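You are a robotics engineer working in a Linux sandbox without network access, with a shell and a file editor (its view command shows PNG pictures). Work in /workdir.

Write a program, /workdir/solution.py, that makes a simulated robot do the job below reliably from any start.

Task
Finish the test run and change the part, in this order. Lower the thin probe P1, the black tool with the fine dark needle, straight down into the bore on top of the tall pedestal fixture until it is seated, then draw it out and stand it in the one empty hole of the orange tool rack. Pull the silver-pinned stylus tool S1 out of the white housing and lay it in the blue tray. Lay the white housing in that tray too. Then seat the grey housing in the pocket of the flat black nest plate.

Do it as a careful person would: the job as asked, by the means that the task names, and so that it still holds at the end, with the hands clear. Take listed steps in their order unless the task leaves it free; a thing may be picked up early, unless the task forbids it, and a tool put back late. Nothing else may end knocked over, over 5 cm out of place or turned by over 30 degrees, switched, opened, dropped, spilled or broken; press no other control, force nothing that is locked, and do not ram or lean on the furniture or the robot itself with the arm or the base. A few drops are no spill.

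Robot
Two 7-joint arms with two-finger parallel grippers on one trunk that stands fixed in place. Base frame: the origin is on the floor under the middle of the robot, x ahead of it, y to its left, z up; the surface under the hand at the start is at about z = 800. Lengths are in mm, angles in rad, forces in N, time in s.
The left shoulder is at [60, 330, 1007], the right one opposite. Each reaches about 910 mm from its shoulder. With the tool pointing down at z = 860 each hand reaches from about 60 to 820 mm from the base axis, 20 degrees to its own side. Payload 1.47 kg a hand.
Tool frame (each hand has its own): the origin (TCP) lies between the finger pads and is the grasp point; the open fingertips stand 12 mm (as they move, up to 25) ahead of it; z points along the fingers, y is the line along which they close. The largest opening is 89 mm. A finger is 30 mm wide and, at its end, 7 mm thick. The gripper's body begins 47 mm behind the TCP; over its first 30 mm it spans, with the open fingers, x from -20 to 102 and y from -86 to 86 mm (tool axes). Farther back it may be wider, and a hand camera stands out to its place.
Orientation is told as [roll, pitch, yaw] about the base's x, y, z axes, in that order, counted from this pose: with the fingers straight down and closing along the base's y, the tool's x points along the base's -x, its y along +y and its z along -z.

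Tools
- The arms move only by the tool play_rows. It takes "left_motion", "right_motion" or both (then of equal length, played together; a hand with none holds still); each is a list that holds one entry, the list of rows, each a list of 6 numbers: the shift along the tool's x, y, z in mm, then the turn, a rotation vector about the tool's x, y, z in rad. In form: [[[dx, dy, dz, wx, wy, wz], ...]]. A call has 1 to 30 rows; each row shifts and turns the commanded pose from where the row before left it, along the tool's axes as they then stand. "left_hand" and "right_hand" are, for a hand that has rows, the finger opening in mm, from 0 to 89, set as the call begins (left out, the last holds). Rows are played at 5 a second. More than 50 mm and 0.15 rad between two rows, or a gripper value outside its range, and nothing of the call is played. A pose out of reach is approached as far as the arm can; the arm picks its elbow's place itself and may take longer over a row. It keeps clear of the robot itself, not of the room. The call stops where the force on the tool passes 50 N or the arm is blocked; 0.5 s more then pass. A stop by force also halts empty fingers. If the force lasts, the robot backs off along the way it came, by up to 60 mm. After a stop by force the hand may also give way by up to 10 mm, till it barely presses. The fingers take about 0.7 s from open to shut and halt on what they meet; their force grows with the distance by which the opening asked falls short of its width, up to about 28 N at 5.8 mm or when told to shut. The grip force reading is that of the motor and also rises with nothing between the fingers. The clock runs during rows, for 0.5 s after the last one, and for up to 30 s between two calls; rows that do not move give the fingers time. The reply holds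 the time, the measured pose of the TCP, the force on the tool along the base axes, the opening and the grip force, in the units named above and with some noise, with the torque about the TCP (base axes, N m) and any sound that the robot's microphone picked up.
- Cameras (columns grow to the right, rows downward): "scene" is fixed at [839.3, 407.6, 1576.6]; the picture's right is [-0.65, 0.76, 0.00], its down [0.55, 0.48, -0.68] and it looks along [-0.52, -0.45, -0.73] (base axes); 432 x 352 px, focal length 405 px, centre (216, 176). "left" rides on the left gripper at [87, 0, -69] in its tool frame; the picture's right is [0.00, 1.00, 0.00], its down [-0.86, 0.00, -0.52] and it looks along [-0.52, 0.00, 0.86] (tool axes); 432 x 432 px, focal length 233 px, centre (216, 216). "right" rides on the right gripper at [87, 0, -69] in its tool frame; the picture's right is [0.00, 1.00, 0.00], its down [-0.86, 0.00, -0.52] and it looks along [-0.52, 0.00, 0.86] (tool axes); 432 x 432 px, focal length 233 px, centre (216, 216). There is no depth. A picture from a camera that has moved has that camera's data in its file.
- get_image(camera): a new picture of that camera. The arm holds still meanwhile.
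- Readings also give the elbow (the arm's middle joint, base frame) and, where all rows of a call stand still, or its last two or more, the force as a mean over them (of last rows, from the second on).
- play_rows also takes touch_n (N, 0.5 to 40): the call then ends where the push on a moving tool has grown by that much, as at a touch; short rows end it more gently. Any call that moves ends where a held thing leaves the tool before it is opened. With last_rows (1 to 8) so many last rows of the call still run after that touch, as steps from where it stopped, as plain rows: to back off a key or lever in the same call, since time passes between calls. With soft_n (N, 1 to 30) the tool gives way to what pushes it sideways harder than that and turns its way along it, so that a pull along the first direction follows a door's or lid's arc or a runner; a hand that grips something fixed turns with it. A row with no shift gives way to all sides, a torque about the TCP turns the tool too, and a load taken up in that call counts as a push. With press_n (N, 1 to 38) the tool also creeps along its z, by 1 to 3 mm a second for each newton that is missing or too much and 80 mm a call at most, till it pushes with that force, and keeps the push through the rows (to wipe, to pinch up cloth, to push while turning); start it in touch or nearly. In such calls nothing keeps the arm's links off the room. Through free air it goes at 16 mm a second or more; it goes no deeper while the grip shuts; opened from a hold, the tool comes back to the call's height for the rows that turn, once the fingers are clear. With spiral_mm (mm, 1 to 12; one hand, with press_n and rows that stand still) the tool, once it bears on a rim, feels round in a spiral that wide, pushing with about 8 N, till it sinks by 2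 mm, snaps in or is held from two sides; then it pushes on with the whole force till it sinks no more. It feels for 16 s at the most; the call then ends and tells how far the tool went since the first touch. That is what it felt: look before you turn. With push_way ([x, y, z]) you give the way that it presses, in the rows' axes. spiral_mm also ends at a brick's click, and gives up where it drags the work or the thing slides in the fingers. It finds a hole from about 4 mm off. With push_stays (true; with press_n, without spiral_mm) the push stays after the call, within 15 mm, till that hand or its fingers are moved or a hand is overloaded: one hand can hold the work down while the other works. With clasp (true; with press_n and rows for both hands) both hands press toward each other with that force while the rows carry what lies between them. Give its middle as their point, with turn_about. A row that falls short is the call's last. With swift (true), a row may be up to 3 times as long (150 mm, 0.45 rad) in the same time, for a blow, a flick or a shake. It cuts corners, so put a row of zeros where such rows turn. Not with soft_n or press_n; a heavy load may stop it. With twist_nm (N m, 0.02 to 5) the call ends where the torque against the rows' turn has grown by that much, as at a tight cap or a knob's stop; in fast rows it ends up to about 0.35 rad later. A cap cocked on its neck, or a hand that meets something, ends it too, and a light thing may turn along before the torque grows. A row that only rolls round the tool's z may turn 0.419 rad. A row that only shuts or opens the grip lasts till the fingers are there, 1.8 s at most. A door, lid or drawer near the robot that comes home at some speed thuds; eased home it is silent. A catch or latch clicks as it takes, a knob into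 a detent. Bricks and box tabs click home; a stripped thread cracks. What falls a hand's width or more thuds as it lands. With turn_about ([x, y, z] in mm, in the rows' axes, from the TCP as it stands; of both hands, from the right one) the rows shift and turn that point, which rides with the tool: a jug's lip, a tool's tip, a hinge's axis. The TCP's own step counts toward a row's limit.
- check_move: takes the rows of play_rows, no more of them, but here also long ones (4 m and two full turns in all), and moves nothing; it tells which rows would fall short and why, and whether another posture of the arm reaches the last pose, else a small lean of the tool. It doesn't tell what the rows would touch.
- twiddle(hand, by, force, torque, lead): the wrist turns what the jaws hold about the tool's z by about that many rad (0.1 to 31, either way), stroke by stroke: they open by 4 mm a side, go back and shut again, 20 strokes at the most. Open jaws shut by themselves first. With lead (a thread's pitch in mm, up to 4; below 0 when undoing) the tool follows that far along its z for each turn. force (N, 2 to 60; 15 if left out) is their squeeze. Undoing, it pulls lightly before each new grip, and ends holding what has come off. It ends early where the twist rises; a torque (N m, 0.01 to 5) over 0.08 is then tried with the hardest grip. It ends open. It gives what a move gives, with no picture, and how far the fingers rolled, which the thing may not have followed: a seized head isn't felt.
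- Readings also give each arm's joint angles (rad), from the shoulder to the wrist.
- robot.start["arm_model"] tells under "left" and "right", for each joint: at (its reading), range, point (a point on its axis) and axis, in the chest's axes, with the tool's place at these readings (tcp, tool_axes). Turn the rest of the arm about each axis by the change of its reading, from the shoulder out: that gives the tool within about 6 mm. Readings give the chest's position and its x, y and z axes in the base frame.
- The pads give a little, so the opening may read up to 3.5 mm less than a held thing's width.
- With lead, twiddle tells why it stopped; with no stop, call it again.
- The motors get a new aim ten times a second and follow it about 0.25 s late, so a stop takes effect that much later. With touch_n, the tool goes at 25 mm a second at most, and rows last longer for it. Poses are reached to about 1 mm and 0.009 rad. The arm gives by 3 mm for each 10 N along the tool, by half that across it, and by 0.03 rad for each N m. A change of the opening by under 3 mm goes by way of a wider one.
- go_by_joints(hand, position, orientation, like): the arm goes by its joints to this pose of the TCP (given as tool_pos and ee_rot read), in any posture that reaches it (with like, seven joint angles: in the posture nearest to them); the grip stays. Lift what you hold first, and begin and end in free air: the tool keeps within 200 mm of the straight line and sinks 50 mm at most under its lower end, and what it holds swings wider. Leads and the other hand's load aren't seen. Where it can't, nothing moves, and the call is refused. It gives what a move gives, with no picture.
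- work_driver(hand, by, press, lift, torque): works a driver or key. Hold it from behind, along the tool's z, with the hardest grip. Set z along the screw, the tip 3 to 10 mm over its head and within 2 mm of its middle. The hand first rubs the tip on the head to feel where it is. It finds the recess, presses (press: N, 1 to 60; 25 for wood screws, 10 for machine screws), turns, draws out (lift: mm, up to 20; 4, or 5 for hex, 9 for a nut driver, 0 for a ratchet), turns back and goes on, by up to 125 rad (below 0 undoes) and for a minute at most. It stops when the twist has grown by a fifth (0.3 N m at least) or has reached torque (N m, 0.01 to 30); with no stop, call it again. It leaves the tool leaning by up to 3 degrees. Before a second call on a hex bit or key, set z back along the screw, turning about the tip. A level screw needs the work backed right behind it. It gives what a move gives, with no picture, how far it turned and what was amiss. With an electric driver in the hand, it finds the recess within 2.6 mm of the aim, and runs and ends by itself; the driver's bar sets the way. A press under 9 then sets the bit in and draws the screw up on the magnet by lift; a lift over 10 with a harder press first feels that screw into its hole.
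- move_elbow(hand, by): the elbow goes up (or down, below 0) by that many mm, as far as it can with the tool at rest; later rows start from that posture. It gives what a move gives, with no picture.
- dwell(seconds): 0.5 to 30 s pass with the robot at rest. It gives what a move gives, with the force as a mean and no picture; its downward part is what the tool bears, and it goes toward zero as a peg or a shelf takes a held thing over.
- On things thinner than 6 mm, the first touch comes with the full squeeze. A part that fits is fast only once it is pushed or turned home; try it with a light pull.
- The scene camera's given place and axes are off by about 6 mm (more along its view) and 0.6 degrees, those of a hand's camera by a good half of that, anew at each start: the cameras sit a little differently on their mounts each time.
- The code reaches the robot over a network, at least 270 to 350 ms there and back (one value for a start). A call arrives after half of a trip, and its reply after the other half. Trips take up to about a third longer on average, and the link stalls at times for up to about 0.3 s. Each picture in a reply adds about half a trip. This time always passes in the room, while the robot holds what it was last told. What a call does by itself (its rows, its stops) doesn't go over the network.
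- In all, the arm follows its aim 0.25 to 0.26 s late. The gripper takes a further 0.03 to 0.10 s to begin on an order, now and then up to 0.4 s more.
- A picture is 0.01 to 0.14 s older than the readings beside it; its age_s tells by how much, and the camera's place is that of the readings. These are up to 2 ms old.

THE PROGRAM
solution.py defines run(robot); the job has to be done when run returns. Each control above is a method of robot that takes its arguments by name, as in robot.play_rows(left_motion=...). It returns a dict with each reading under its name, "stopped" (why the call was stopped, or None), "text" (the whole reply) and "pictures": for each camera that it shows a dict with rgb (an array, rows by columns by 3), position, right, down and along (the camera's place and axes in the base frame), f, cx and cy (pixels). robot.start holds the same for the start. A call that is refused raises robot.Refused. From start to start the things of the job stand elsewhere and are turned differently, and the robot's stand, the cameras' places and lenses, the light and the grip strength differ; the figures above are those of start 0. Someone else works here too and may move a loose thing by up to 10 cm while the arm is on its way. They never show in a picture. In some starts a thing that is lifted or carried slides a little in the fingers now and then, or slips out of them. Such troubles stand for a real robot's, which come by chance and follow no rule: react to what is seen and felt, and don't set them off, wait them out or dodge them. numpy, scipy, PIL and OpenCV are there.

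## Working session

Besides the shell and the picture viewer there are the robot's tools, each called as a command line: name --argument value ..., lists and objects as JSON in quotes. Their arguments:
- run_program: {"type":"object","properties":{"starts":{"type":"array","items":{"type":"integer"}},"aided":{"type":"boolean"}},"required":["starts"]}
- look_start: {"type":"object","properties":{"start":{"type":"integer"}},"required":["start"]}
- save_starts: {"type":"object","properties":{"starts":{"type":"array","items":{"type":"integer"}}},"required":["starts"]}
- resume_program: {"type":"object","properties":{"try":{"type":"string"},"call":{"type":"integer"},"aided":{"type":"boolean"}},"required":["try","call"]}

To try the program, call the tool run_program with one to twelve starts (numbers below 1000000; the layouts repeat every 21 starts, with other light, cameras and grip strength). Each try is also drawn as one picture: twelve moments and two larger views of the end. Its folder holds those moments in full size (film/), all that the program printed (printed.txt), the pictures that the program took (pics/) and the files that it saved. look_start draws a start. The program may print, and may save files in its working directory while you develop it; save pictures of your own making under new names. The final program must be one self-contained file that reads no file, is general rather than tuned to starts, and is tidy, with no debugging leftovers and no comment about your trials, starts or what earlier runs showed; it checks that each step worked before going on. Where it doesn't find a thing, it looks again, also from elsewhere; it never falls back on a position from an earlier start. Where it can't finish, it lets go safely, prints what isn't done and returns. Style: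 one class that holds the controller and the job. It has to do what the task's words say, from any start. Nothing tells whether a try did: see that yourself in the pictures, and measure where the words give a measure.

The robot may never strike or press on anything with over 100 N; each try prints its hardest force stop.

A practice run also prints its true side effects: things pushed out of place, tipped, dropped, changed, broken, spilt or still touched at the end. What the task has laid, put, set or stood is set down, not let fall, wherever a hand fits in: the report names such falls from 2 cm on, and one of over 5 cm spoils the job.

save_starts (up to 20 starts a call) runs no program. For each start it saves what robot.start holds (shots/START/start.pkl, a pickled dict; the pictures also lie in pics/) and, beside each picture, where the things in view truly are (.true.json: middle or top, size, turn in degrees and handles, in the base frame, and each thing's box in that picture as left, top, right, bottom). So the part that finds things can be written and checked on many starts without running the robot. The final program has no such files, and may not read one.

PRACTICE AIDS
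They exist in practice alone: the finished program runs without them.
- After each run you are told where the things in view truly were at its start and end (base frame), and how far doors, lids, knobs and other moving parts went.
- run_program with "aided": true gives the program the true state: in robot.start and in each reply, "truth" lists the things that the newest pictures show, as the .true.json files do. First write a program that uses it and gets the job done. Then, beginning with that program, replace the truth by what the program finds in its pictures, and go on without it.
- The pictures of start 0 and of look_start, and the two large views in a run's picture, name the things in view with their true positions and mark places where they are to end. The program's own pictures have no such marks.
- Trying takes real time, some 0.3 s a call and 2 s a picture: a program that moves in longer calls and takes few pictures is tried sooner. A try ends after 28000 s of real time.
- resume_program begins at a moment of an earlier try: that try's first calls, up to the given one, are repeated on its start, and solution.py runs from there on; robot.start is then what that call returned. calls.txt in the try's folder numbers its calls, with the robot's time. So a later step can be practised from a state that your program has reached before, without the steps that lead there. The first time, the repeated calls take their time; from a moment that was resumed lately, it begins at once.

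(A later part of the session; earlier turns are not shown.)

View /workdir/dev/v.png

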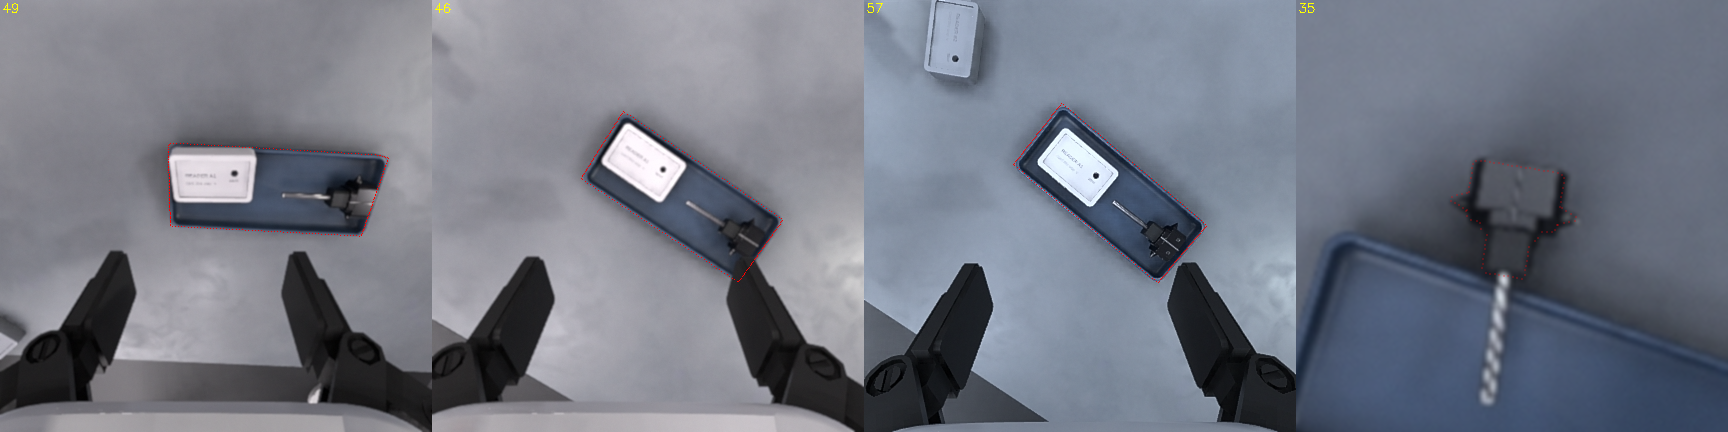

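```bash
cd /workdir && wc -l src/*.py && cat build.sh && cat src/00_head.py src/10_motion.py
```

```text
  251 src/00_head.py
  219 src/10_motion.py
  146 src/30_vision.py
  154 src/40_find.py
  210 src/50_handle.py
  246 src/60_job.py
 1226 total
#!/bin/sh
cd /workdir; cat src/*.py > solution.py
[ "$1" = final ] || cat dev/wrap.py >> solution.py
python -m pyflakes solution.py 2>/dev/null; python -c "import solution" && wc -l solution.py
"""Finish the test run with probe P1, clear the nest plate and seat the grey housing.

Poses are 4x4 matrices in the base frame; lengths are in mm and angles in degrees.
The frame of the probe and of the stylus lies between the two side cones, with z along the pin
and y along the cones. Every other thing's frame lies in the middle of its underside, with x
along it and z up. A grasp is the pose of a thing in the frame of the hand that holds it.
"""
from collections import namedtuple
from contextlib import suppress
from itertools import product
from types import SimpleNamespace

import cv2
import numpy as np
from numpy.linalg import inv, norm
from scipy import ndimage
from scipy.optimize import least_squares, minimize
from scipy.spatial.transform import Rotation


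def shift(x=0.0, y=0.0, z=0.0):
    pose = np.eye(4)
    pose[:3, 3] = x, y, z
    return pose


def spin(rotation_vector):
    pose = np.eye(4)
    pose[:3, :3] = cv2.Rodrigues(np.array(rotation_vector, float))[0]
    return pose


def turn(axis, degrees):
    return spin(np.eye(3)["xyz".index(axis)] * np.radians(degrees))


def about(point, rotation):
    return shift(*point) @ rotation @ shift(*np.negative(point))


def nudge(values):
    """The pose for three shifts followed by three small turns."""
    return shift(*values[:3]) @ spin(np.radians(values[3:6]))


def twist(pose):
    return Rotation.from_matrix(pose[:3, :3]).as_rotvec()


def apply(pose, points):
    return np.asarray(points, float) @ pose[:3, :3].T + pose[:3, 3]


def heading(vector):
    return np.degrees(np.arctan2(vector[1], vector[0]))


def apart(a, b):
    return norm(a[:3, 3] - b[:3, 3])


def askew(a, b):
    return np.degrees(norm(twist(inv(a) @ b)))


def standing(pose):
    """Whether a tool in this pose stands with its pin down."""
    return pose[2, 2] < -0.9


def between(a, b, step=45.0, long_way=False):
    """Hand poses from a to b: the lean changes directly, the heading the short or the long way round."""
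    def split(pose):
        axis = np.cross([0, 0, -1], pose[:3, 2])
        lean = axis * np.arctan2(norm(axis), -pose[2, 2]) / max(norm(axis), 1e-9)
        return np.r_[pose[:3, 3], lean, heading(apply(spin(-lean), -pose[:3, 0]))]

    start = split(a)
    change = split(b) - start
    change[6] = (change[6] + 180) % 360 - 180
    if long_way:
        change[6] -= np.copysign(360, change[6])
    count = int(max(norm(change[:3]) / step, (np.degrees(norm(change[3:6])) + abs(change[6])) / 8)) + 1
    return [shift(*v[:3]) @ spin(v[3:6]) @ turn("z", v[6]) @ turn("y", 180)
            for v in np.linspace(start, start + change, count + 1)[1:]]


def best(matches):
    return max(matches, key=lambda match: match[0], default=(0.0, None))


def distinct(matches):
    """The best of the matches at each place, the best first."""
    kept = []
    for match in sorted(matches, key=lambda match: -match[0]):
        if all(apart(match[1], better[1]) > 25 for better in kept):
            kept.append(match)
    return kept


def climb(score, steps):
    """The values near zero with the highest score, sought with these first steps."""
    simplex = np.vstack([np.zeros(len(steps)), np.diag(steps)])
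    options = {"initial_simplex": simplex, "xatol": 0.03, "fatol": 0.01}
    return minimize(lambda values: -score(values), simplex[0], method="Nelder-Mead", options=options).x


def box(*spans):
    """The corners of a box; a single number spans both ways from zero."""
    return np.array(list(product(*[(-s, s) if np.isscalar(s) else s for s in spans])), float)


def fill(parts, spacing=8.0):
    """A cloud of points that fills these boxes."""
    grids = [np.meshgrid(*[np.linspace(low, high, int((high - low) / spacing) + 2)
                           for low, high in zip(part.min(0), part.max(0))]) for part in parts]
    return np.vstack([np.reshape(grid, (3, -1)).T for grid in grids])


def lowest(parts, pose):
    return apply(pose, np.vstack(parts))[:, 2].min()


def tool_head(length, half_block, cone_span, half_shoulder):
    """The convex parts of a tool's black head: block, cones, shoulder and neck."""
    return [np.vstack([box(10, half_block - 3, length), box(7, half_block, length)]),
            np.vstack([box(2.5, half_block, 2.5), box(0.3, cone_span / 2, 0.3)]),
            box(9, half_shoulder, (3, 7.5)),
            box(NECK / 2, NECK / 2, (7.5, 20))]


def fingertip(opening):
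    """How far the fingertips stand ahead of the TCP."""
    return np.sqrt(55 ** 2 - (opening / 2 - 9) ** 2) - 30


def hand_parts(opening):
    """The boxes that make up a hand: palm, body, camera and the two fingers with their links."""
    parts = [box(28, 52, (-75, -47)), box((-56, 38), 52, (-150, -75)), box((70, 112), 14, (-100, -62))]
    for side, (wide, thick, back, front) in product(
            (-1, 1), ((15, 7, 11, 0), (15, 14, 42, 11), (12, 30, 56, 42), (12, 48, 85, 56))):
        across = side * (opening / 2 + np.array([0, thick]))
        parts.append(box(wide, across, fingertip(opening) - np.array([back, front])))
    return parts


def camera_pose(picture):
    pose = shift(*picture["position"])
    pose[:3, :3] = np.transpose([picture["right"], picture["down"], picture["along"]])
    return pose


def project(view, points):
    seen = (np.asarray(points) - view.pose[:3, 3]) @ view.pose[:3, :3]
    return view.focal * seen[..., :2] / np.maximum(seen[..., 2:], 1) + view.centre


def sample(image, pixels):
    return ndimage.map_coordinates(image, [pixels[..., 1], pixels[..., 0]], order=1)


def silhouette(view, parts, pose):
    """The pixels covered by those convex parts that lie wholly before the camera."""
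    mask = np.zeros(view.size, np.uint8)
    for part in parts:
        if apply(inv(view.pose) @ pose, part)[:, 2].min() > 10:
            pixels = np.round(project(view, apply(pose, part))).astype(np.int32)
            cv2.fillConvexPoly(mask, cv2.convexHull(pixels), 1)
    return mask


def outline(view, parts, pose):
    """Points of a thing along its outline in a view, and the outline's outward normals there."""
    points, normals = [], []
    for part in parts:
        pixels = project(view, apply(pose, part))
        hull = cv2.convexHull(pixels.astype(np.float32), returnPoints=False).ravel()
        for a, b in zip(hull, np.roll(hull, -1)):
            edge = pixels[b] - pixels[a]
            count = min(int(norm(edge) / 1.5), 60)
            points.append(part[a] + np.outer((np.arange(count) + 0.5) / max(count, 1), part[b] - part[a]))
            normals.append(np.tile([edge[1], -edge[0]], (count, 1)) / max(norm(edge), 1))
    points, normals = np.vstack(points), np.vstack(normals)
    outer = sample(silhouette(view, parts, pose), project(view, apply(pose, points)) + 1.7 * normals) == 0
    return points[outer], normals[outer]


def blur(image, width):
    return cv2.GaussianBlur(image.astype(np.float32), (0, 0), width)


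HANDS = ("right", "left")
OTHER = {"right": "left", "left": "right"}
SIDE = {"right": -1, "left": 1}
MOUNT = shift(86.7, 0, -69.1) @ turn("y", -31.1) @ turn("z", 90)
STILL = [0.0] * 6
WIDE_OPEN = 88
ATTEMPTS = 14

TABLE = 800.0
FREE_AIR = 900.0
CARRYING_GAP = 20.0
NECK, HEAD = 12.7, 20.0
PIN_TIP = {"probe": 55.0, "stylus": 57.5}
CONE_SPAN = {"probe": 41.2, "stylus": 39.2}
BORE = np.array([0.0, 0.0, 82.0])
RACK_TOP, RACK_HOLES = 40.0, (-54.0, 0.0, 54.0)
TRAY_FLOOR, POCKET_FLOOR, NEST_TOP = 3.5, 7.0, 9.0
POCKET = np.array([32.0, 21.0])
HOUSING_DECK, HOUSING_TOP = 12.6, 14.5
HOUSING_HOLE = np.array([16.0, 5.0, HOUSING_TOP - 1])
HOUSINGS = ("white housing", "grey housing")
BLACK_THINGS = ("probe", "stylus", "pedestal", "nest", "rack tools", "key fixture")

# How far over the mouth of each hole a tool's cones are when it stands in that hole.
SEATS = {"probe": {"pedestal": 22.0, "rack": 20.0}, "stylus": {"white housing": 46.0}}

SHAPES = {
    "probe": tool_head((-9, 3), 14.5, CONE_SPAN["probe"], 14) + [box(1, 1, (20, PIN_TIP["probe"]))],
    "stylus": tool_head((-10.7, 4.3), 13.4, CONE_SPAN["stylus"], 8.7) + [box(2, 2, (20, PIN_TIP["stylus"]))],
    "pedestal": [box(30, 29, (0, 5)), box(14, 14, (5, 44)), box(9, 9, (44, BORE[2]))],
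    "rack": [box(83.5, 29.5, (0, 4)), box(80, 12.5, (4, RACK_TOP))],
    "tray": [box(85, 35, (0, TRAY_FLOOR)), box((-85, -81), 35, (0, 14)), box((81, 85), 35, (0, 14)),
             box(85, (-35, -31), (0, 14)), box(85, (31, 35), (0, 14))],
    "nest": [box(36, 26, (0, NEST_TOP))],
    "key fixture": [box(36.5, 26, (0, 10)), box(37, 26, (10, 20)), box(32, 14, (20, 82))],
    "white housing": [box(31, 20, (0, HOUSING_TOP))],
    "grey housing": [box(31, 20, (0, HOUSING_TOP))],
}

# How a thing shows in a picture: the parts that stand out and the tone in which they do, the step
# of that tone at their outline, its least value inside, and the quality that counts as a match.
Look = namedtuple("Look", "parts tone step inside match")
LOOKS = {
    "probe": Look(SHAPES["probe"][:-1], "black", 0.25, 0.2, 0.57),
    "stylus": Look(SHAPES["stylus"][:-1], "black", 0.25, 0.2, 0.57),
    "pedestal": Look(SHAPES["pedestal"][:-1], "dark", 0.2, 0.2, 0.55),
    "nest": Look(SHAPES["nest"], "dark", 0.2, -np.inf, 0.7),
    "key fixture": Look(SHAPES["key fixture"][:1], "dark", 0.2, -np.inf, 0.6),
    "rack": Look(SHAPES["rack"], "orange", 0.2, 0.25, 0.6),
    "tray": Look([box(84, 34, (0, 14))], "blue", 0.08, -np.inf, 0.72),
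    "white housing": Look([box(31, 20, (HOUSING_TOP,))], "light", 0.12, 1.2, 0.75),
    "grey housing": Look([box(31, 20, (HOUSING_TOP,))], "light", 0.06, 0.8, 0.78),
}
STANDING_MATCH, SURE_MATCH = 0.75, 0.78
FAR_TRUST = 0.75

# A way to take a thing: the hand, the grasp, the opening before and the opening asked for
# when gripping, and the width of the thing between the fingers.
Grip = namedtuple("Grip", "hand grasp opening squeeze width")
HEAD_GRIP = Grip("left", shift(z=17) @ turn("y", 12) @ turn("z", 90), 42, 0, HEAD)


class Job:
    """The controller of the two arms, and the job.

    A part of the job that fails raises RuntimeError; a load that slips out raises InterruptedError.
    """

    def __init__(self, robot):
        self.robot = robot
        self.state = dict(robot.start)
        self.arms = robot.start["arm_model"]
        self.chest = shift(*robot.start["chest position"])
        self.shoulder = {hand: apply(self.chest, self.arms[hand]["point"][0]) for hand in HANDS}
        self.mount_error = {hand: np.eye(4) for hand in HANDS}
        self.camera_offset = {
            hand: shift(*(self.tool(hand) - camera_pose(robot.start["pictures"][hand]) @ inv(MOUNT))[:3, 3])
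            for hand in HANDS}
        self.shapes = dict(SHAPES)
        self.holes = {"pedestal": BORE, "white housing": HOUSING_HOLE}
        self.things = {}
        self.held = {}
        self.lost = {}
        self.parked = set()
        self.failed_poses = []
        self.misses = 0
        self.clicked = False

    # ---- The arms' geometry

    def tool(self, hand):
        rotation = Rotation.from_euler("xyz", self.state[hand + "_ee_rot"]).as_rotvec()
        return shift(*self.state[hand + "_tool_pos"]) @ spin(rotation) @ turn("y", 180)

    def hand_and_load(self, hand):
        parts, load = hand_parts(self.state[hand + "_width"]), self.held.get(hand)
        return parts + [apply(load.grasp, part) for part in SHAPES[load.name]] if load else parts

    def stretch(self, hand, pose):
        """The distance from the shoulder to the wrist with the hand in this pose."""
        arm = apply(pose, (0, 0, -247)) - self.shoulder[hand]
        return np.hypot(norm(np.cross(arm, pose[:3, 2])) - 76, arm @ pose[:3, 2])

    def forward(self, hand, angles):
        arm, pose = self.arms[hand], self.chest
        for point, axis, angle in zip(arm["point"], arm["axis"], angles - arm["at"]):
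            pose = pose @ about(point, spin(np.multiply(axis, angle)))
        tcp = shift(*arm["tcp"])
        tcp[:3, :3] = np.transpose(arm["tool_axes"])
        return pose @ tcp

    def posture(self, hand, pose):
        """Joint angles, with the elbow up, that reach a pose with some room to spare; else None."""
        if not 185 < self.stretch(hand, pose) < 636:
            return None

        def misfit(angles):
            error = inv(self.forward(hand, angles)) @ pose
            return np.r_[error[:3, 3], 300 * twist(error), 3 * (angles - seed)[[2, 4]]]

        azimuth = np.radians(heading(apply(pose, (0, 0, -247)) - self.shoulder[hand]))
        seed = np.array([-SIDE[hand] * np.clip(azimuth, -2, 2), 0.2, 0.2, 1.7, 0, 1.2, 0])
        seed[6] = -SIDE[hand] * np.radians(heading((inv(self.forward(hand, seed)) @ pose)[:3, 0]))
        low, high = np.transpose(self.arms[hand]["range"]) + [[0.12], [-0.12]]
        bounds = np.append(low[:6], -7), np.append(high[:6], 7)
        found = least_squares(misfit, seed, bounds=bounds, max_nfev=40, ftol=0.01)
        angles = np.append(found.x[:6], (found.x[6] + np.pi) % (2 * np.pi) - np.pi)
        return angles if norm(found.fun[:6]) < 2 and low[6] < angles[6] < high[6] else None

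    def raised(self, hand, pose, level=FREE_AIR):
        """The pose lifted till hand and load are over a level, and drawn in as far as the reach asks."""
        pose = shift(z=max(0, level - lowest(self.hand_and_load(hand), pose))) @ pose
        inward = (self.shoulder[hand] - pose[:3, 3])[:2] / 200
        for _ in range(50):
            if self.stretch(hand, pose) > 634:
                pose = shift(*inward) @ pose
        return pose

    def clearance(self, parts, pose, ignored=()):
        """The least distance from these parts to the known things."""
        cloud, least = apply(pose, fill(parts)), np.inf
        for name in set(self.things) - set(ignored):
            local = apply(inv(self.things[name]), cloud)
            for part in self.shapes[name]:
                least = min(least, norm(local - local.clip(part.min(0), part.max(0)), axis=1).min())
        return least

    def lift_needed(self, cloud):
        """How far these points must rise (or may sink) to pass over the table and the things on it."""
        floor = np.where(np.abs(cloud[:, 1]) < 440, TABLE, FREE_AIR)
        for name, pose in self.things.items():
            corners = apply(pose, np.vstack(self.shapes[name]))
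            beside = (cloud - cloud.clip(corners.min(0), corners.max(0)))[:, :2]
            floor = np.maximum(floor, corners[:, 2].max() * (norm(beside, axis=1) < CARRYING_GAP))
        return (floor + CARRYING_GAP - cloud[:, 2]).max()

    def low_route(self, hand, poses):
        """A route through these poses that keeps the load low, so that it cannot fall far."""
        cloud, poses = fill(self.hand_and_load(hand)), [self.tool(hand)] + poses
        least = np.array([pose[2, 3] + self.lift_needed(apply(pose, cloud)) for pose in poses])
        least = ndimage.maximum_filter1d(least, 3)
        least[[0, -1]] = np.maximum(least[[0, -1]], (poses[0][2, 3], poses[-1][2, 3]))
        route = poses[:1]
        for index, pose in enumerate(poses):
            height = (least - 20 * np.abs(np.arange(len(poses)) - index)).max()
            route += between(route[-1], shift(z=height - pose[2, 3]) @ pose, 30)
        return route[1:]

    def aim(self, hand, target, distance, lean, swing=0, roll=0, up=12, side=0):
        """The hand's pose for a look at a point. The line of sight leans from the vertical and swings
        from the arm's direction, the hand rolls about it, and the point shows up and aside in the picture."""
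        azimuth = heading(target - self.shoulder[hand]) + swing
        return (shift(*target) @ turn("z", azimuth) @ turn("y", 180 - lean) @ turn("z", swing + roll - 90)
                @ shift(z=-distance) @ turn("x", -up) @ turn("y", side) @ inv(MOUNT))

    # ---- Moving

    def read(self, reply):
        """Take in a reply's readings, and notice when a held thing has gone."""
        self.state.update(reply)
        self.clicked |= "click" in reply["text"]
        for hand, load in list(self.held.items()):
            if self.state[hand + "_width"] < load.squeeze + 0.7:
                self.lost[load.name] = self.tool(hand) @ self.held.pop(hand).grasp
                raise InterruptedError(f"the {load.name} slipped out of the fingers")

    def rows(self, hand, poses):
        steps = [inv(a) @ b for a, b in zip([self.tool(hand)] + poses, poses)]
        return [np.r_[step[:3, 3], twist(step)].round(5).tolist() for step in steps]

    def play(self, hand, rows, **options):
        """Play rows; False if a touch that was asked for ended them."""
        for first in range(0, len(rows), 30):
            self.read(self.robot.play_rows(**{hand + "_motion": [rows[first:first + 30]]}, **options))
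            if self.state["stopped"] and "touch_n" in options:
                return False
            if self.state["stopped"]:
                raise RuntimeError(self.state["stopped"])
        return True

    def line(self, hand, goal, step=30.0, **options):
        return self.play(hand, self.rows(hand, between(self.tool(hand), goal, step)), **options)

    def move_by(self, hand, vector, step, **options):
        return self.line(hand, shift(*vector) @ self.tool(hand), step, **options)

    def settle(self, hand, goal, tolerance=0.7, point=(0, 0, 0)):
        """Work off the arm's error at a point of the hand; False if it touches something."""
        for gain in (0.8, 0.6, 0.5, 0.5, 0.5):
            error = apply(goal, point) - apply(self.tool(hand), point)
            if norm(error) < tolerance:
                break
            if not self.move_by(hand, gain * error, 1.5, touch_n=4):
                return False
        return True

    def sink(self, hand, start, drops, point=(0, 0, 0), step=1.0):
        """Go down from a pose in short calls that keep a point of the hand plumb; False at a touch."""
        for drop in drops:
            error = apply(start, point) - apply(self.tool(hand), point)
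            if not self.move_by(hand, (*error[:2] / 2, -drop), step, touch_n=3):
                return False
        return True

    def fingers(self, hand, opening):
        self.read(self.robot.play_rows(**{hand + "_motion": [[STILL]], hand + "_hand": float(opening)}))

    def glide(self, hand, goal):
        """Go straight to a place over the goal, if the arm can."""
        for long_way in (False, True):
            if hand in self.held:
                poses = self.low_route(hand, between(self.tool(hand), goal, 20, long_way))
            else:
                poses = between(self.tool(hand), self.raised(hand, goal), 35, long_way)
            sketch = self.rows(hand, poses[::-(len(poses) // 30 + 1)][::-1])
            if self.robot.check_move(**{hand + "_motion": [sketch]})["text"].startswith("every"):
                return self.play(hand, self.rows(hand, poses))
        return False

    def swing(self, hand, goal):
        """Go by the joints to a place over the goal, if the arm can; such a move may sag on its way."""
        level = FREE_AIR + (45 if hand in self.held else 75)
        goal = self.raised(hand, goal, level)
        angles = self.posture(hand, goal)
        if angles is None:
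            return False
        self.rise(hand, level)
        orientation = Rotation.from_rotvec(twist(goal @ turn("y", 180))).as_euler("xyz")
        try:
            self.read(self.robot.go_by_joints(hand=hand, position=goal[:3, 3].tolist(),
                                              orientation=orientation.tolist(), like=angles.tolist()))
        except self.robot.Refused:
            return False
        return apart(self.tool(hand), goal) < 15

    def rise(self, hand, level=FREE_AIR):
        goal = self.raised(hand, self.tool(hand), level)
        if apart(self.tool(hand), goal) > 4:
            self.line(hand, goal, 20)

    def travel(self, hand, goal, opening=None, company=False):
        """Go to a pose by way of free air. The other hand is parked first, unless it keeps company."""
        if not company:
            self.park(OTHER[hand])
        self.parked.discard(hand)
        if hand not in self.held:
            self.rise(hand)
            if opening is not None and abs(self.state[hand + "_width"] - opening) > 2:
                self.fingers(hand, opening)
        near = apart(self.tool(hand), goal) < 80 and askew(self.tool(hand), goal) < 25
        ways = (self.glide, self.swing) if near or hand in self.held else (self.swing, self.glide)
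        if not any(way(hand, goal) for way in ways):
            raise RuntimeError(f"the {hand} arm finds no way")
        self.play(hand, self.rows(hand, between(self.tool(hand), goal, 20)) + [STILL])

    def park(self, hand):
        if hand not in self.parked:
            self.travel(hand, shift(340, SIDE[hand] * 430, 1080) @ turn("x", 180), company=True)
            self.parked.add(hand)
```

```bash
cd /workdir && cat src/30_vision.py src/40_find.py
```

```text
    # ---- Seeing

    def look(self, hand):
        """A picture of this hand's camera, as tones relative to the table's colour."""
        picture = self.robot.get_image(camera=hand)["pictures"][hand]
        view = SimpleNamespace(
            hand=hand, size=picture["rgb"].shape[:2], focal=picture["f"],
            centre=np.array([picture["cx"], picture["cy"]]) - 0.5,
            pose=self.camera_offset[hand] @ camera_pose(picture) @ self.mount_error[hand])
        own_hand = silhouette(view, self.hand_and_load(hand), self.tool(hand))
        view.clear = 1 - cv2.dilate(own_hand, np.ones((9, 9)))
        colours = picture["rgb"].astype(np.float32) + 4
        colours /= np.median(colours[view.clear > 0], axis=0)
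        red, green, blue = np.moveaxis(colours, 2, 0)
        view.tones = {"light": colours.mean(2), "dark": 1 - colours.max(2), "orange": red - blue, "blue": blue - red,
                      "black": np.log(1.1 / (0.1 + colours.max(2) + 1.3 * np.abs(blue - red))),
                      "red": np.log(red / np.sqrt(green * blue))}
        return view

    def unhidden(self, name, view):
        """The pixels where neither the hand nor a known thing can hide this thing or be taken for it."""
        groups = (BLACK_THINGS, HOUSINGS, ("tray", *PIN_TIP, *HOUSINGS))
        alike = next((group for group in groups if name in group), ())
        clear = view.clear.copy()
        for other in set(alike) & set(self.things) - {name}:
            clear[cv2.dilate(silhouette(view, self.shapes[other], self.things[other]), None) > 0] = 0
        return clear

    def fit(self, name, view, pose):
        """Slide and turn a thing on its level till its outline fits the view. Gives (quality, pose)."""
        parts, tone, step, least, _ = LOOKS[name]
        clear, image = self.unhidden(name, view), blur(view.tones[tone], 0.6)

        def moved(x, y, yaw):
            return shift(x, y) @ about(pose[:3, 3], turn("z", yaw)) @ pose

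        def contrast(places, gap):
            pixels = project(view, places)
            return (sample(image, pixels - gap * normals) - sample(image, pixels + gap * normals)) / step

        for coarse in (True, False):
            points, normals = outline(view, parts, pose)
            seen = sample(clear, project(view, apply(pose, points)) + normals) > 0
            if seen.sum() < max(20, 0.5 * len(seen)):
                return 0.0, pose
            points, normals = points[seen], normals[seen]
            if coarse:
                slides, yaws = np.array(list(product(*[np.arange(-9, 10, 1.5)] * 2, [0]))), np.arange(-9, 10, 3)
                places = np.array([apply(moved(0, 0, yaw), points) + slides[:, None] for yaw in yaws])
                scores = np.clip(contrast(places, 1.6), 0, 1).mean(2)
                yaw, slide = np.unravel_index(scores.argmax(), scores.shape)
                pose = moved(*slides[slide, :2], yaws[yaw])
        pose = moved(*climb(lambda values: np.arcsinh(contrast(apply(moved(*values), points), 1)).mean(), [1, 1, 2]))
        inside = image[silhouette(view, parts, pose) > 0]
        if not (inside.size and np.quantile(inside, 0.35) > least or standing(pose)):
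            return 0.0, pose
        quality = np.clip(contrast(apply(pose, points), 1.3), 0, 1).mean() * seen.mean() ** 0.25
        if name in PIN_TIP and not standing(pose):
            pin, pose = self.pin(view, pose) if pose[2, 2] < 0.5 else (0.6, pose)
            quality *= 0.65 + 0.35 * pin
        return quality, pose

    def pin(self, view, pose):
        """Turn a lying tool to its pin, which may be dark or shine. Gives (quality, pose)."""
        def strength(trial):
            left, *core, right = sample(image, project(view, apply(trial, lines)))
            return np.clip((np.abs(core - (left + right) / 2).max(0) - np.abs(left - right) / 2) / 0.1, 0, 1).mean()

        image = blur(view.tones["light"], 0.6)
        lines = [[(0, y, z) for z in range(25, 53)] for y in (-4.5, -0.8, 0, 0.8, 4.5)]
        trials = {yaw: pose @ about((0, 0, 8), turn("x", yaw)) for yaw in range(-9, 10)}
        return best((strength(trial) - abs(yaw) / 100, trial) for yaw, trial in trials.items())

    def search(self, name, view, rest):
        """The likeliest poses of a thing in a view; rest gives its height and which side is up."""
        parts, tone, step, _, _ = LOOKS[name]
        cell = 2.5
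        x, y = np.meshgrid(np.arange(160, 950, cell), np.clip(view.pose[1, 3], -150, 150) + np.arange(-400, 400, cell))
        level = apply(rest, parts[0])[:, 2].mean()
        pixels = project(view, np.dstack([x, y, np.full_like(x, level)]))
        plan = sample(blur(view.tones[tone], 0.7), pixels)
        edges = np.tanh(4 * (blur(plan, 0.6) - blur(plan, 2)) / step)
        edges *= cv2.erode(sample(self.unhidden(name, view), pixels), np.ones((3, 3)))
        half = int(np.abs(np.vstack(parts)).max() * 1.2 / cell) + 6
        above = SimpleNamespace(pose=shift(z=level - 1e5), focal=1e5 / cell, centre=half, size=(2 * half + 1,) * 2)
        yaws = np.arange(0, 360 if name in PIN_TIP else 180, 10)
        scores = []
        for yaw in yaws:
            shape = silhouette(above, parts, turn("z", yaw) @ rest)
            scores.append(cv2.filter2D(edges, -1, blur(shape, 0.6) - blur(shape, 2)))
        scores = np.dstack(scores)
        tops = (scores == ndimage.maximum_filter(scores, (15, 15, 13), mode="wrap")) & (scores > 1)
        peaks = sorted(zip(*np.nonzero(tops)), key=scores.item)[-14:]
        return [shift(x[peak[:2]], y[peak[:2]]) @ turn("z", yaws[peak[2]]) @ rest for peak in peaks]

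    def spot(self, view, point, tone, radius, width, reach):
        """Find a level ring (or, with radius 0, a dot) within reach of a point. Gives (quality, middle)."""
        cell, half = 0.2, radius + 2.2 * width
        steps = np.arange(-round((reach + half) / cell), round((reach + half) / cell) + 1) * cell
        x, y = np.meshgrid(steps, steps)
        plan = sample(view.tones[tone], project(view, point + np.dstack([x, y, 0 * x])))
        margin = round(reach / cell)
        pattern = np.exp(-((np.hypot(x, y)[margin:-margin, margin:-margin] - radius) / width) ** 2)
        scores = cv2.matchTemplate(plan, pattern.astype(np.float32), cv2.TM_CCOEFF_NORMED)
        _, quality, _, place = cv2.minMaxLoc(scores)
        return quality, point + np.append((np.array(place) - margin) * cell, 0)

    def mouth(self, fixture, view, point, reach):
        """Find the rack's hole as a dark dot, or the bore as one in a red ring. Gives (quality, middle)."""
        if fixture == "rack":
            return self.spot(view, point, "dark", 0, 2.2, reach)
        ring, ring_middle = self.spot(view, point, "red", 5.2, 1.1, reach)
        dot, dot_middle = self.spot(view, ring_middle, "dark", 0, 1.6, 3)
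        return np.sqrt(max(ring * dot, 0)), dot_middle if dot > min(0.9, ring + 0.1) else ring_middle

    def needle(self, views, pose):
        """Correct the held probe's pose by its needle, as the holding hand and the other one see it."""
        images = [blur(view.tones["dark"], 0.7) for view in views]

        def moved(x, pitch, y, roll):
            return pose @ about((0, 0, 45), nudge([x, y, 0, roll, pitch, 0]))

        def ridge(trial, along, side=np.max):
            points, darker = apply(trial, np.outer(along, (0, 0, 1))), []
            for view, image in zip(views, images):
                aside = np.cross(trial[:3, 2], points[0] - view.pose[:3, 3])
                rows = sample(image, project(view, points + np.outer((0, -2.2, 2.2), aside / norm(aside))[:, None]))
                darker.append(rows[0] - side(rows[1:], axis=0))
            return np.array(darker)

        shaft = np.arange(36, PIN_TIP["probe"] - 2)
        across = max(product(np.arange(-4, 4.1, 0.8), (-4, 0, 4)),
                     key=lambda values: ridge(moved(*values, 0, 0), shaft)[0].clip(0).sum())
        slid = max(product(range(-14, 15), range(-27, 28, 3)),
                   key=lambda values: ridge(moved(*across, *values), shaft)[1].clip(0).sum())
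        pose = moved(*across, *slid)
        for along in (shaft, np.arange(31, PIN_TIP["probe"] - 2, 0.5)):
            pose = moved(*climb(lambda values: ridge(moved(*values), along, np.mean).mean(), [0.5, 2, 0.5, 2]))
            strength = np.median(ridge(pose, shaft), axis=1, keepdims=True)
            if strength.min() < 0.1:
                raise RuntimeError("the probe's needle is not seen")
            ahead = np.arange(38, 80, 0.25)
            present = (ridge(pose, ahead) / strength).clip(0, 1).mean(0) - 0.5
            pose = pose @ shift(z=ahead[present.cumsum().argmax()] - PIN_TIP["probe"])
        return pose

    # ---- Finding things

    def overlook(self, point, distance, lean=8):
        """A view of a point, by the hand that is at work or else by the other one."""
        for hand, more, roll in product(sorted(HANDS, key=self.parked.__contains__), (0, 17), (0, 80, -80, 140, -140)):
            pose = self.aim(hand, point, distance, lean + more, roll=roll)
            pose = shift(z=max(0, FREE_AIR - lowest(self.hand_and_load(hand), pose))) @ pose
            if self.posture(hand, pose) is not None:
                with suppress(RuntimeError):
                    self.travel(hand, pose, WIDE_OPEN)
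                    return self.look(hand)
        raise RuntimeError("no hand gets a view of the place")

    def survey(self, ahead=0, aside=170):
        """Views of the near and the far half of the bench, on both sides."""
        views = []
        for hand in HANDS:
            for pose in (shift(440 + ahead, SIDE[hand] * aside, 1140) @ turn("y", 195),
                         shift(520 - ahead, SIDE[hand] * aside, 1110) @ turn("z", 180) @ turn("y", 211)):
                self.travel(hand, pose, WIDE_OPEN)
                views.append(self.look(hand))
        return views

    def calibrate(self, hand):
        """Learn how a hand's camera sits on its mount, by seeing the bore's ring from several sides."""
        bore, sightings = apply(self.things["pedestal"], BORE), []
        for sight in ((190, 15, 0, 0, 10, 0), (180, 40, 30, 100, 0, 0), (250, 35, 0, 50, 28, 25),
                      (180, 35, 0, 0, 5, 0), (250, 35, 0, -50, 28, -25), (180, 40, -30, -100, 0, 0)):
            with suppress(RuntimeError):
                self.travel(hand, self.raised(hand, self.aim(hand, bore, *sight)), WIDE_OPEN)
                view = self.look(hand)
                quality, middle = self.mouth("pedestal", view, bore, 22)
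                if quality > 0.5:
                    bore = bore if sightings else middle
                    sightings.append((view, project(view, middle)))

        def misfit(values):
            errors = [project(view, apply(view.pose @ inv(view.pose @ nudge(values[3:])), values[:3])) - pixel
                      for view, pixel in sightings]
            return np.r_[np.ravel(errors) / 0.15, (values[2] - bore[2]) / 0.5, values[3:6] / 3, values[6:] / 0.35]

        found = least_squares(misfit, np.r_[bore, np.zeros(6)])
        if len(sightings) < 4 or np.abs(found.fun).max() > 7:
            raise RuntimeError(f"the {hand} camera is not calibrated")
        self.mount_error[hand] = self.mount_error[hand] @ nudge(found.x[3:])
        self.things["pedestal"][:2, 3] = found.x[:2]
        return nudge(found.x[3:])

    def ground(self, name, point):
        """How far over the table the floor is on which a loose thing rests at this point."""
        for holder, size, floor in (("tray", (80, 30), TRAY_FLOOR), ("nest", (30, 20), POCKET_FLOOR)):
            if holder != name and holder in self.things:
                if (np.abs(apply(inv(self.things[holder]), point)[:2]) < size).all():
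                    return floor
        return 0.0

    def candidates(self, name, views):
        """What may be this thing in the views, as (quality, pose, view), the best first."""
        def fitted(seed, view):
            return (*self.fit(name, view, shift(z=self.ground(name, seed[:3, 3])) @ seed), view)

        rests = [shift(z=TABLE)]
        if name in PIN_TIP:
            rests = [shift(z=TABLE + HEAD / 2) @ turn("y", 90), shift(z=TABLE - lowest(SHAPES[name], np.eye(4)))]
        found = distinct(fitted(seed, view) for view, rest in product(views, rests)
                         for seed in self.search(name, view, rest))
        if name in PIN_TIP and best(found)[0] < SURE_MATCH:
            found += [fitted(shift(*pose[:2, 3]) @ turn("z", yaw) @ rests[0], view)
                      for (_, pose, view), yaw in product(found[:5], range(0, 360, 18))]
        return distinct(match for match in found if match[0] > 0.45)

    def note(self, name, pose, view):
        """Remember where a thing is; of the rack also which hole has no tool's dark head over it."""
        def darkness(x):
            return sample(blur(view.tones["dark"], 1.2), project(view, apply(pose, box((x - 9, x + 9), 0, (65,))))).sum()

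        if name == "rack":
            if "rack" not in self.things:
                empty = min(RACK_HOLES, key=darkness)
                self.holes["rack"] = np.array([empty, 0, RACK_TOP])
                self.shapes["rack tools"] = [box((x - 21, x + 21), 10, (RACK_TOP, 73))
                                             for x in RACK_HOLES if x != empty]
            self.things["rack tools"] = pose
        self.things[name] = pose
        self.lost.pop(name, None)

    def confirm(self, name, view):
        """Whether a view shows a thing where it is thought to be; its pose is then brought up to date."""
        return name in self.things and self.accept(name, *self.fit(name, view, self.things[name]), view)

    def accept(self, name, quality, pose, view):
        good = quality > (STANDING_MATCH if standing(pose) else LOOKS[name].match)
        if good:
            self.note(name, pose, view)
        return good

    def hole(self, fixture):
        return apply(self.where(fixture), self.holes[fixture])

    def stands_in(self, name, fixture, view):
        """Whether a view shows a tool standing in a fixture's hole; its pose is then remembered."""
        matches = []
        for end, yaw in product((0, 180) if fixture in HOUSINGS else (0,), range(0, 180, 18)):
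            seat = self.things[fixture] @ turn("z", end) @ shift(*self.holes[fixture]) @ shift(z=SEATS[name][fixture])
            quality, pose = self.fit(name, view, seat @ turn("z", yaw) @ turn("y", 180))
            matches.append((quality * (apart(pose, seat) < 7), pose))
        return self.accept(name, *best(matches), view)

    def find_standing(self, name, fixture):
        """Whether a tool is found standing in a fixture, which may itself have been moved."""
        for lean in (42, 28):
            view = self.overlook(self.hole(fixture), 220, lean)
            if self.stands_in(name, fixture, view):
                return True
            if not self.confirm(fixture, view):
                self.find(fixture)
        return False

    def find(self, name):
        """Look for a thing round its last place, then all over the bench, and check it from close by."""
        if name in self.things:
            self.lost[name] = self.things.pop(name)
        rounds = [self.survey, lambda: self.survey(90, 300)]
        if name in self.lost:
            last = np.append(self.lost[name][:2, 3], TABLE)
            rounds.insert(0, lambda: [self.overlook(last, 330)])
            for fixture in SEATS.get(name, ()):
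                if norm((self.hole(fixture) - last)[:2]) < 45 and self.find_standing(name, fixture):
                    return
        for views in rounds:
            matches = []
            for quality, guess, view in self.candidates(name, views())[:3]:
                matches.append((FAR_TRUST * quality, guess, view))
                with suppress(RuntimeError):
                    if best(matches)[0] < SURE_MATCH:
                        matches += self.candidates(name, [self.overlook(guess[:3, 3], 200)])
            if matches and self.accept(name, *best(matches)):
                for neighbour in sorted({"tray", "nest", "stylus"} & set(self.things) - {name}):
                    if apart(self.things[neighbour], self.things[name]) < 130:
                        self.confirm(neighbour, best(matches)[2])
                return
        raise RuntimeError(f"the {name} is not found")

    def where(self, name):
        if name not in self.things:
            self.find(name)
        return self.things[name]

    def clear_spot(self, cost=lambda spot: 0):
        """A point on the table, far from all things, that both hands reach."""
        spots = [shift(x, y, TABLE) for x, y in product(range(360, 580, 20), range(-120, 121, 20))]
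        return max(spots, key=lambda spot: min(self.clearance([box(1, 1, (0, 1))], spot), 110)
                   - 0.15 * apart(spot, shift(500, 0, TABLE)) - cost(spot))
```

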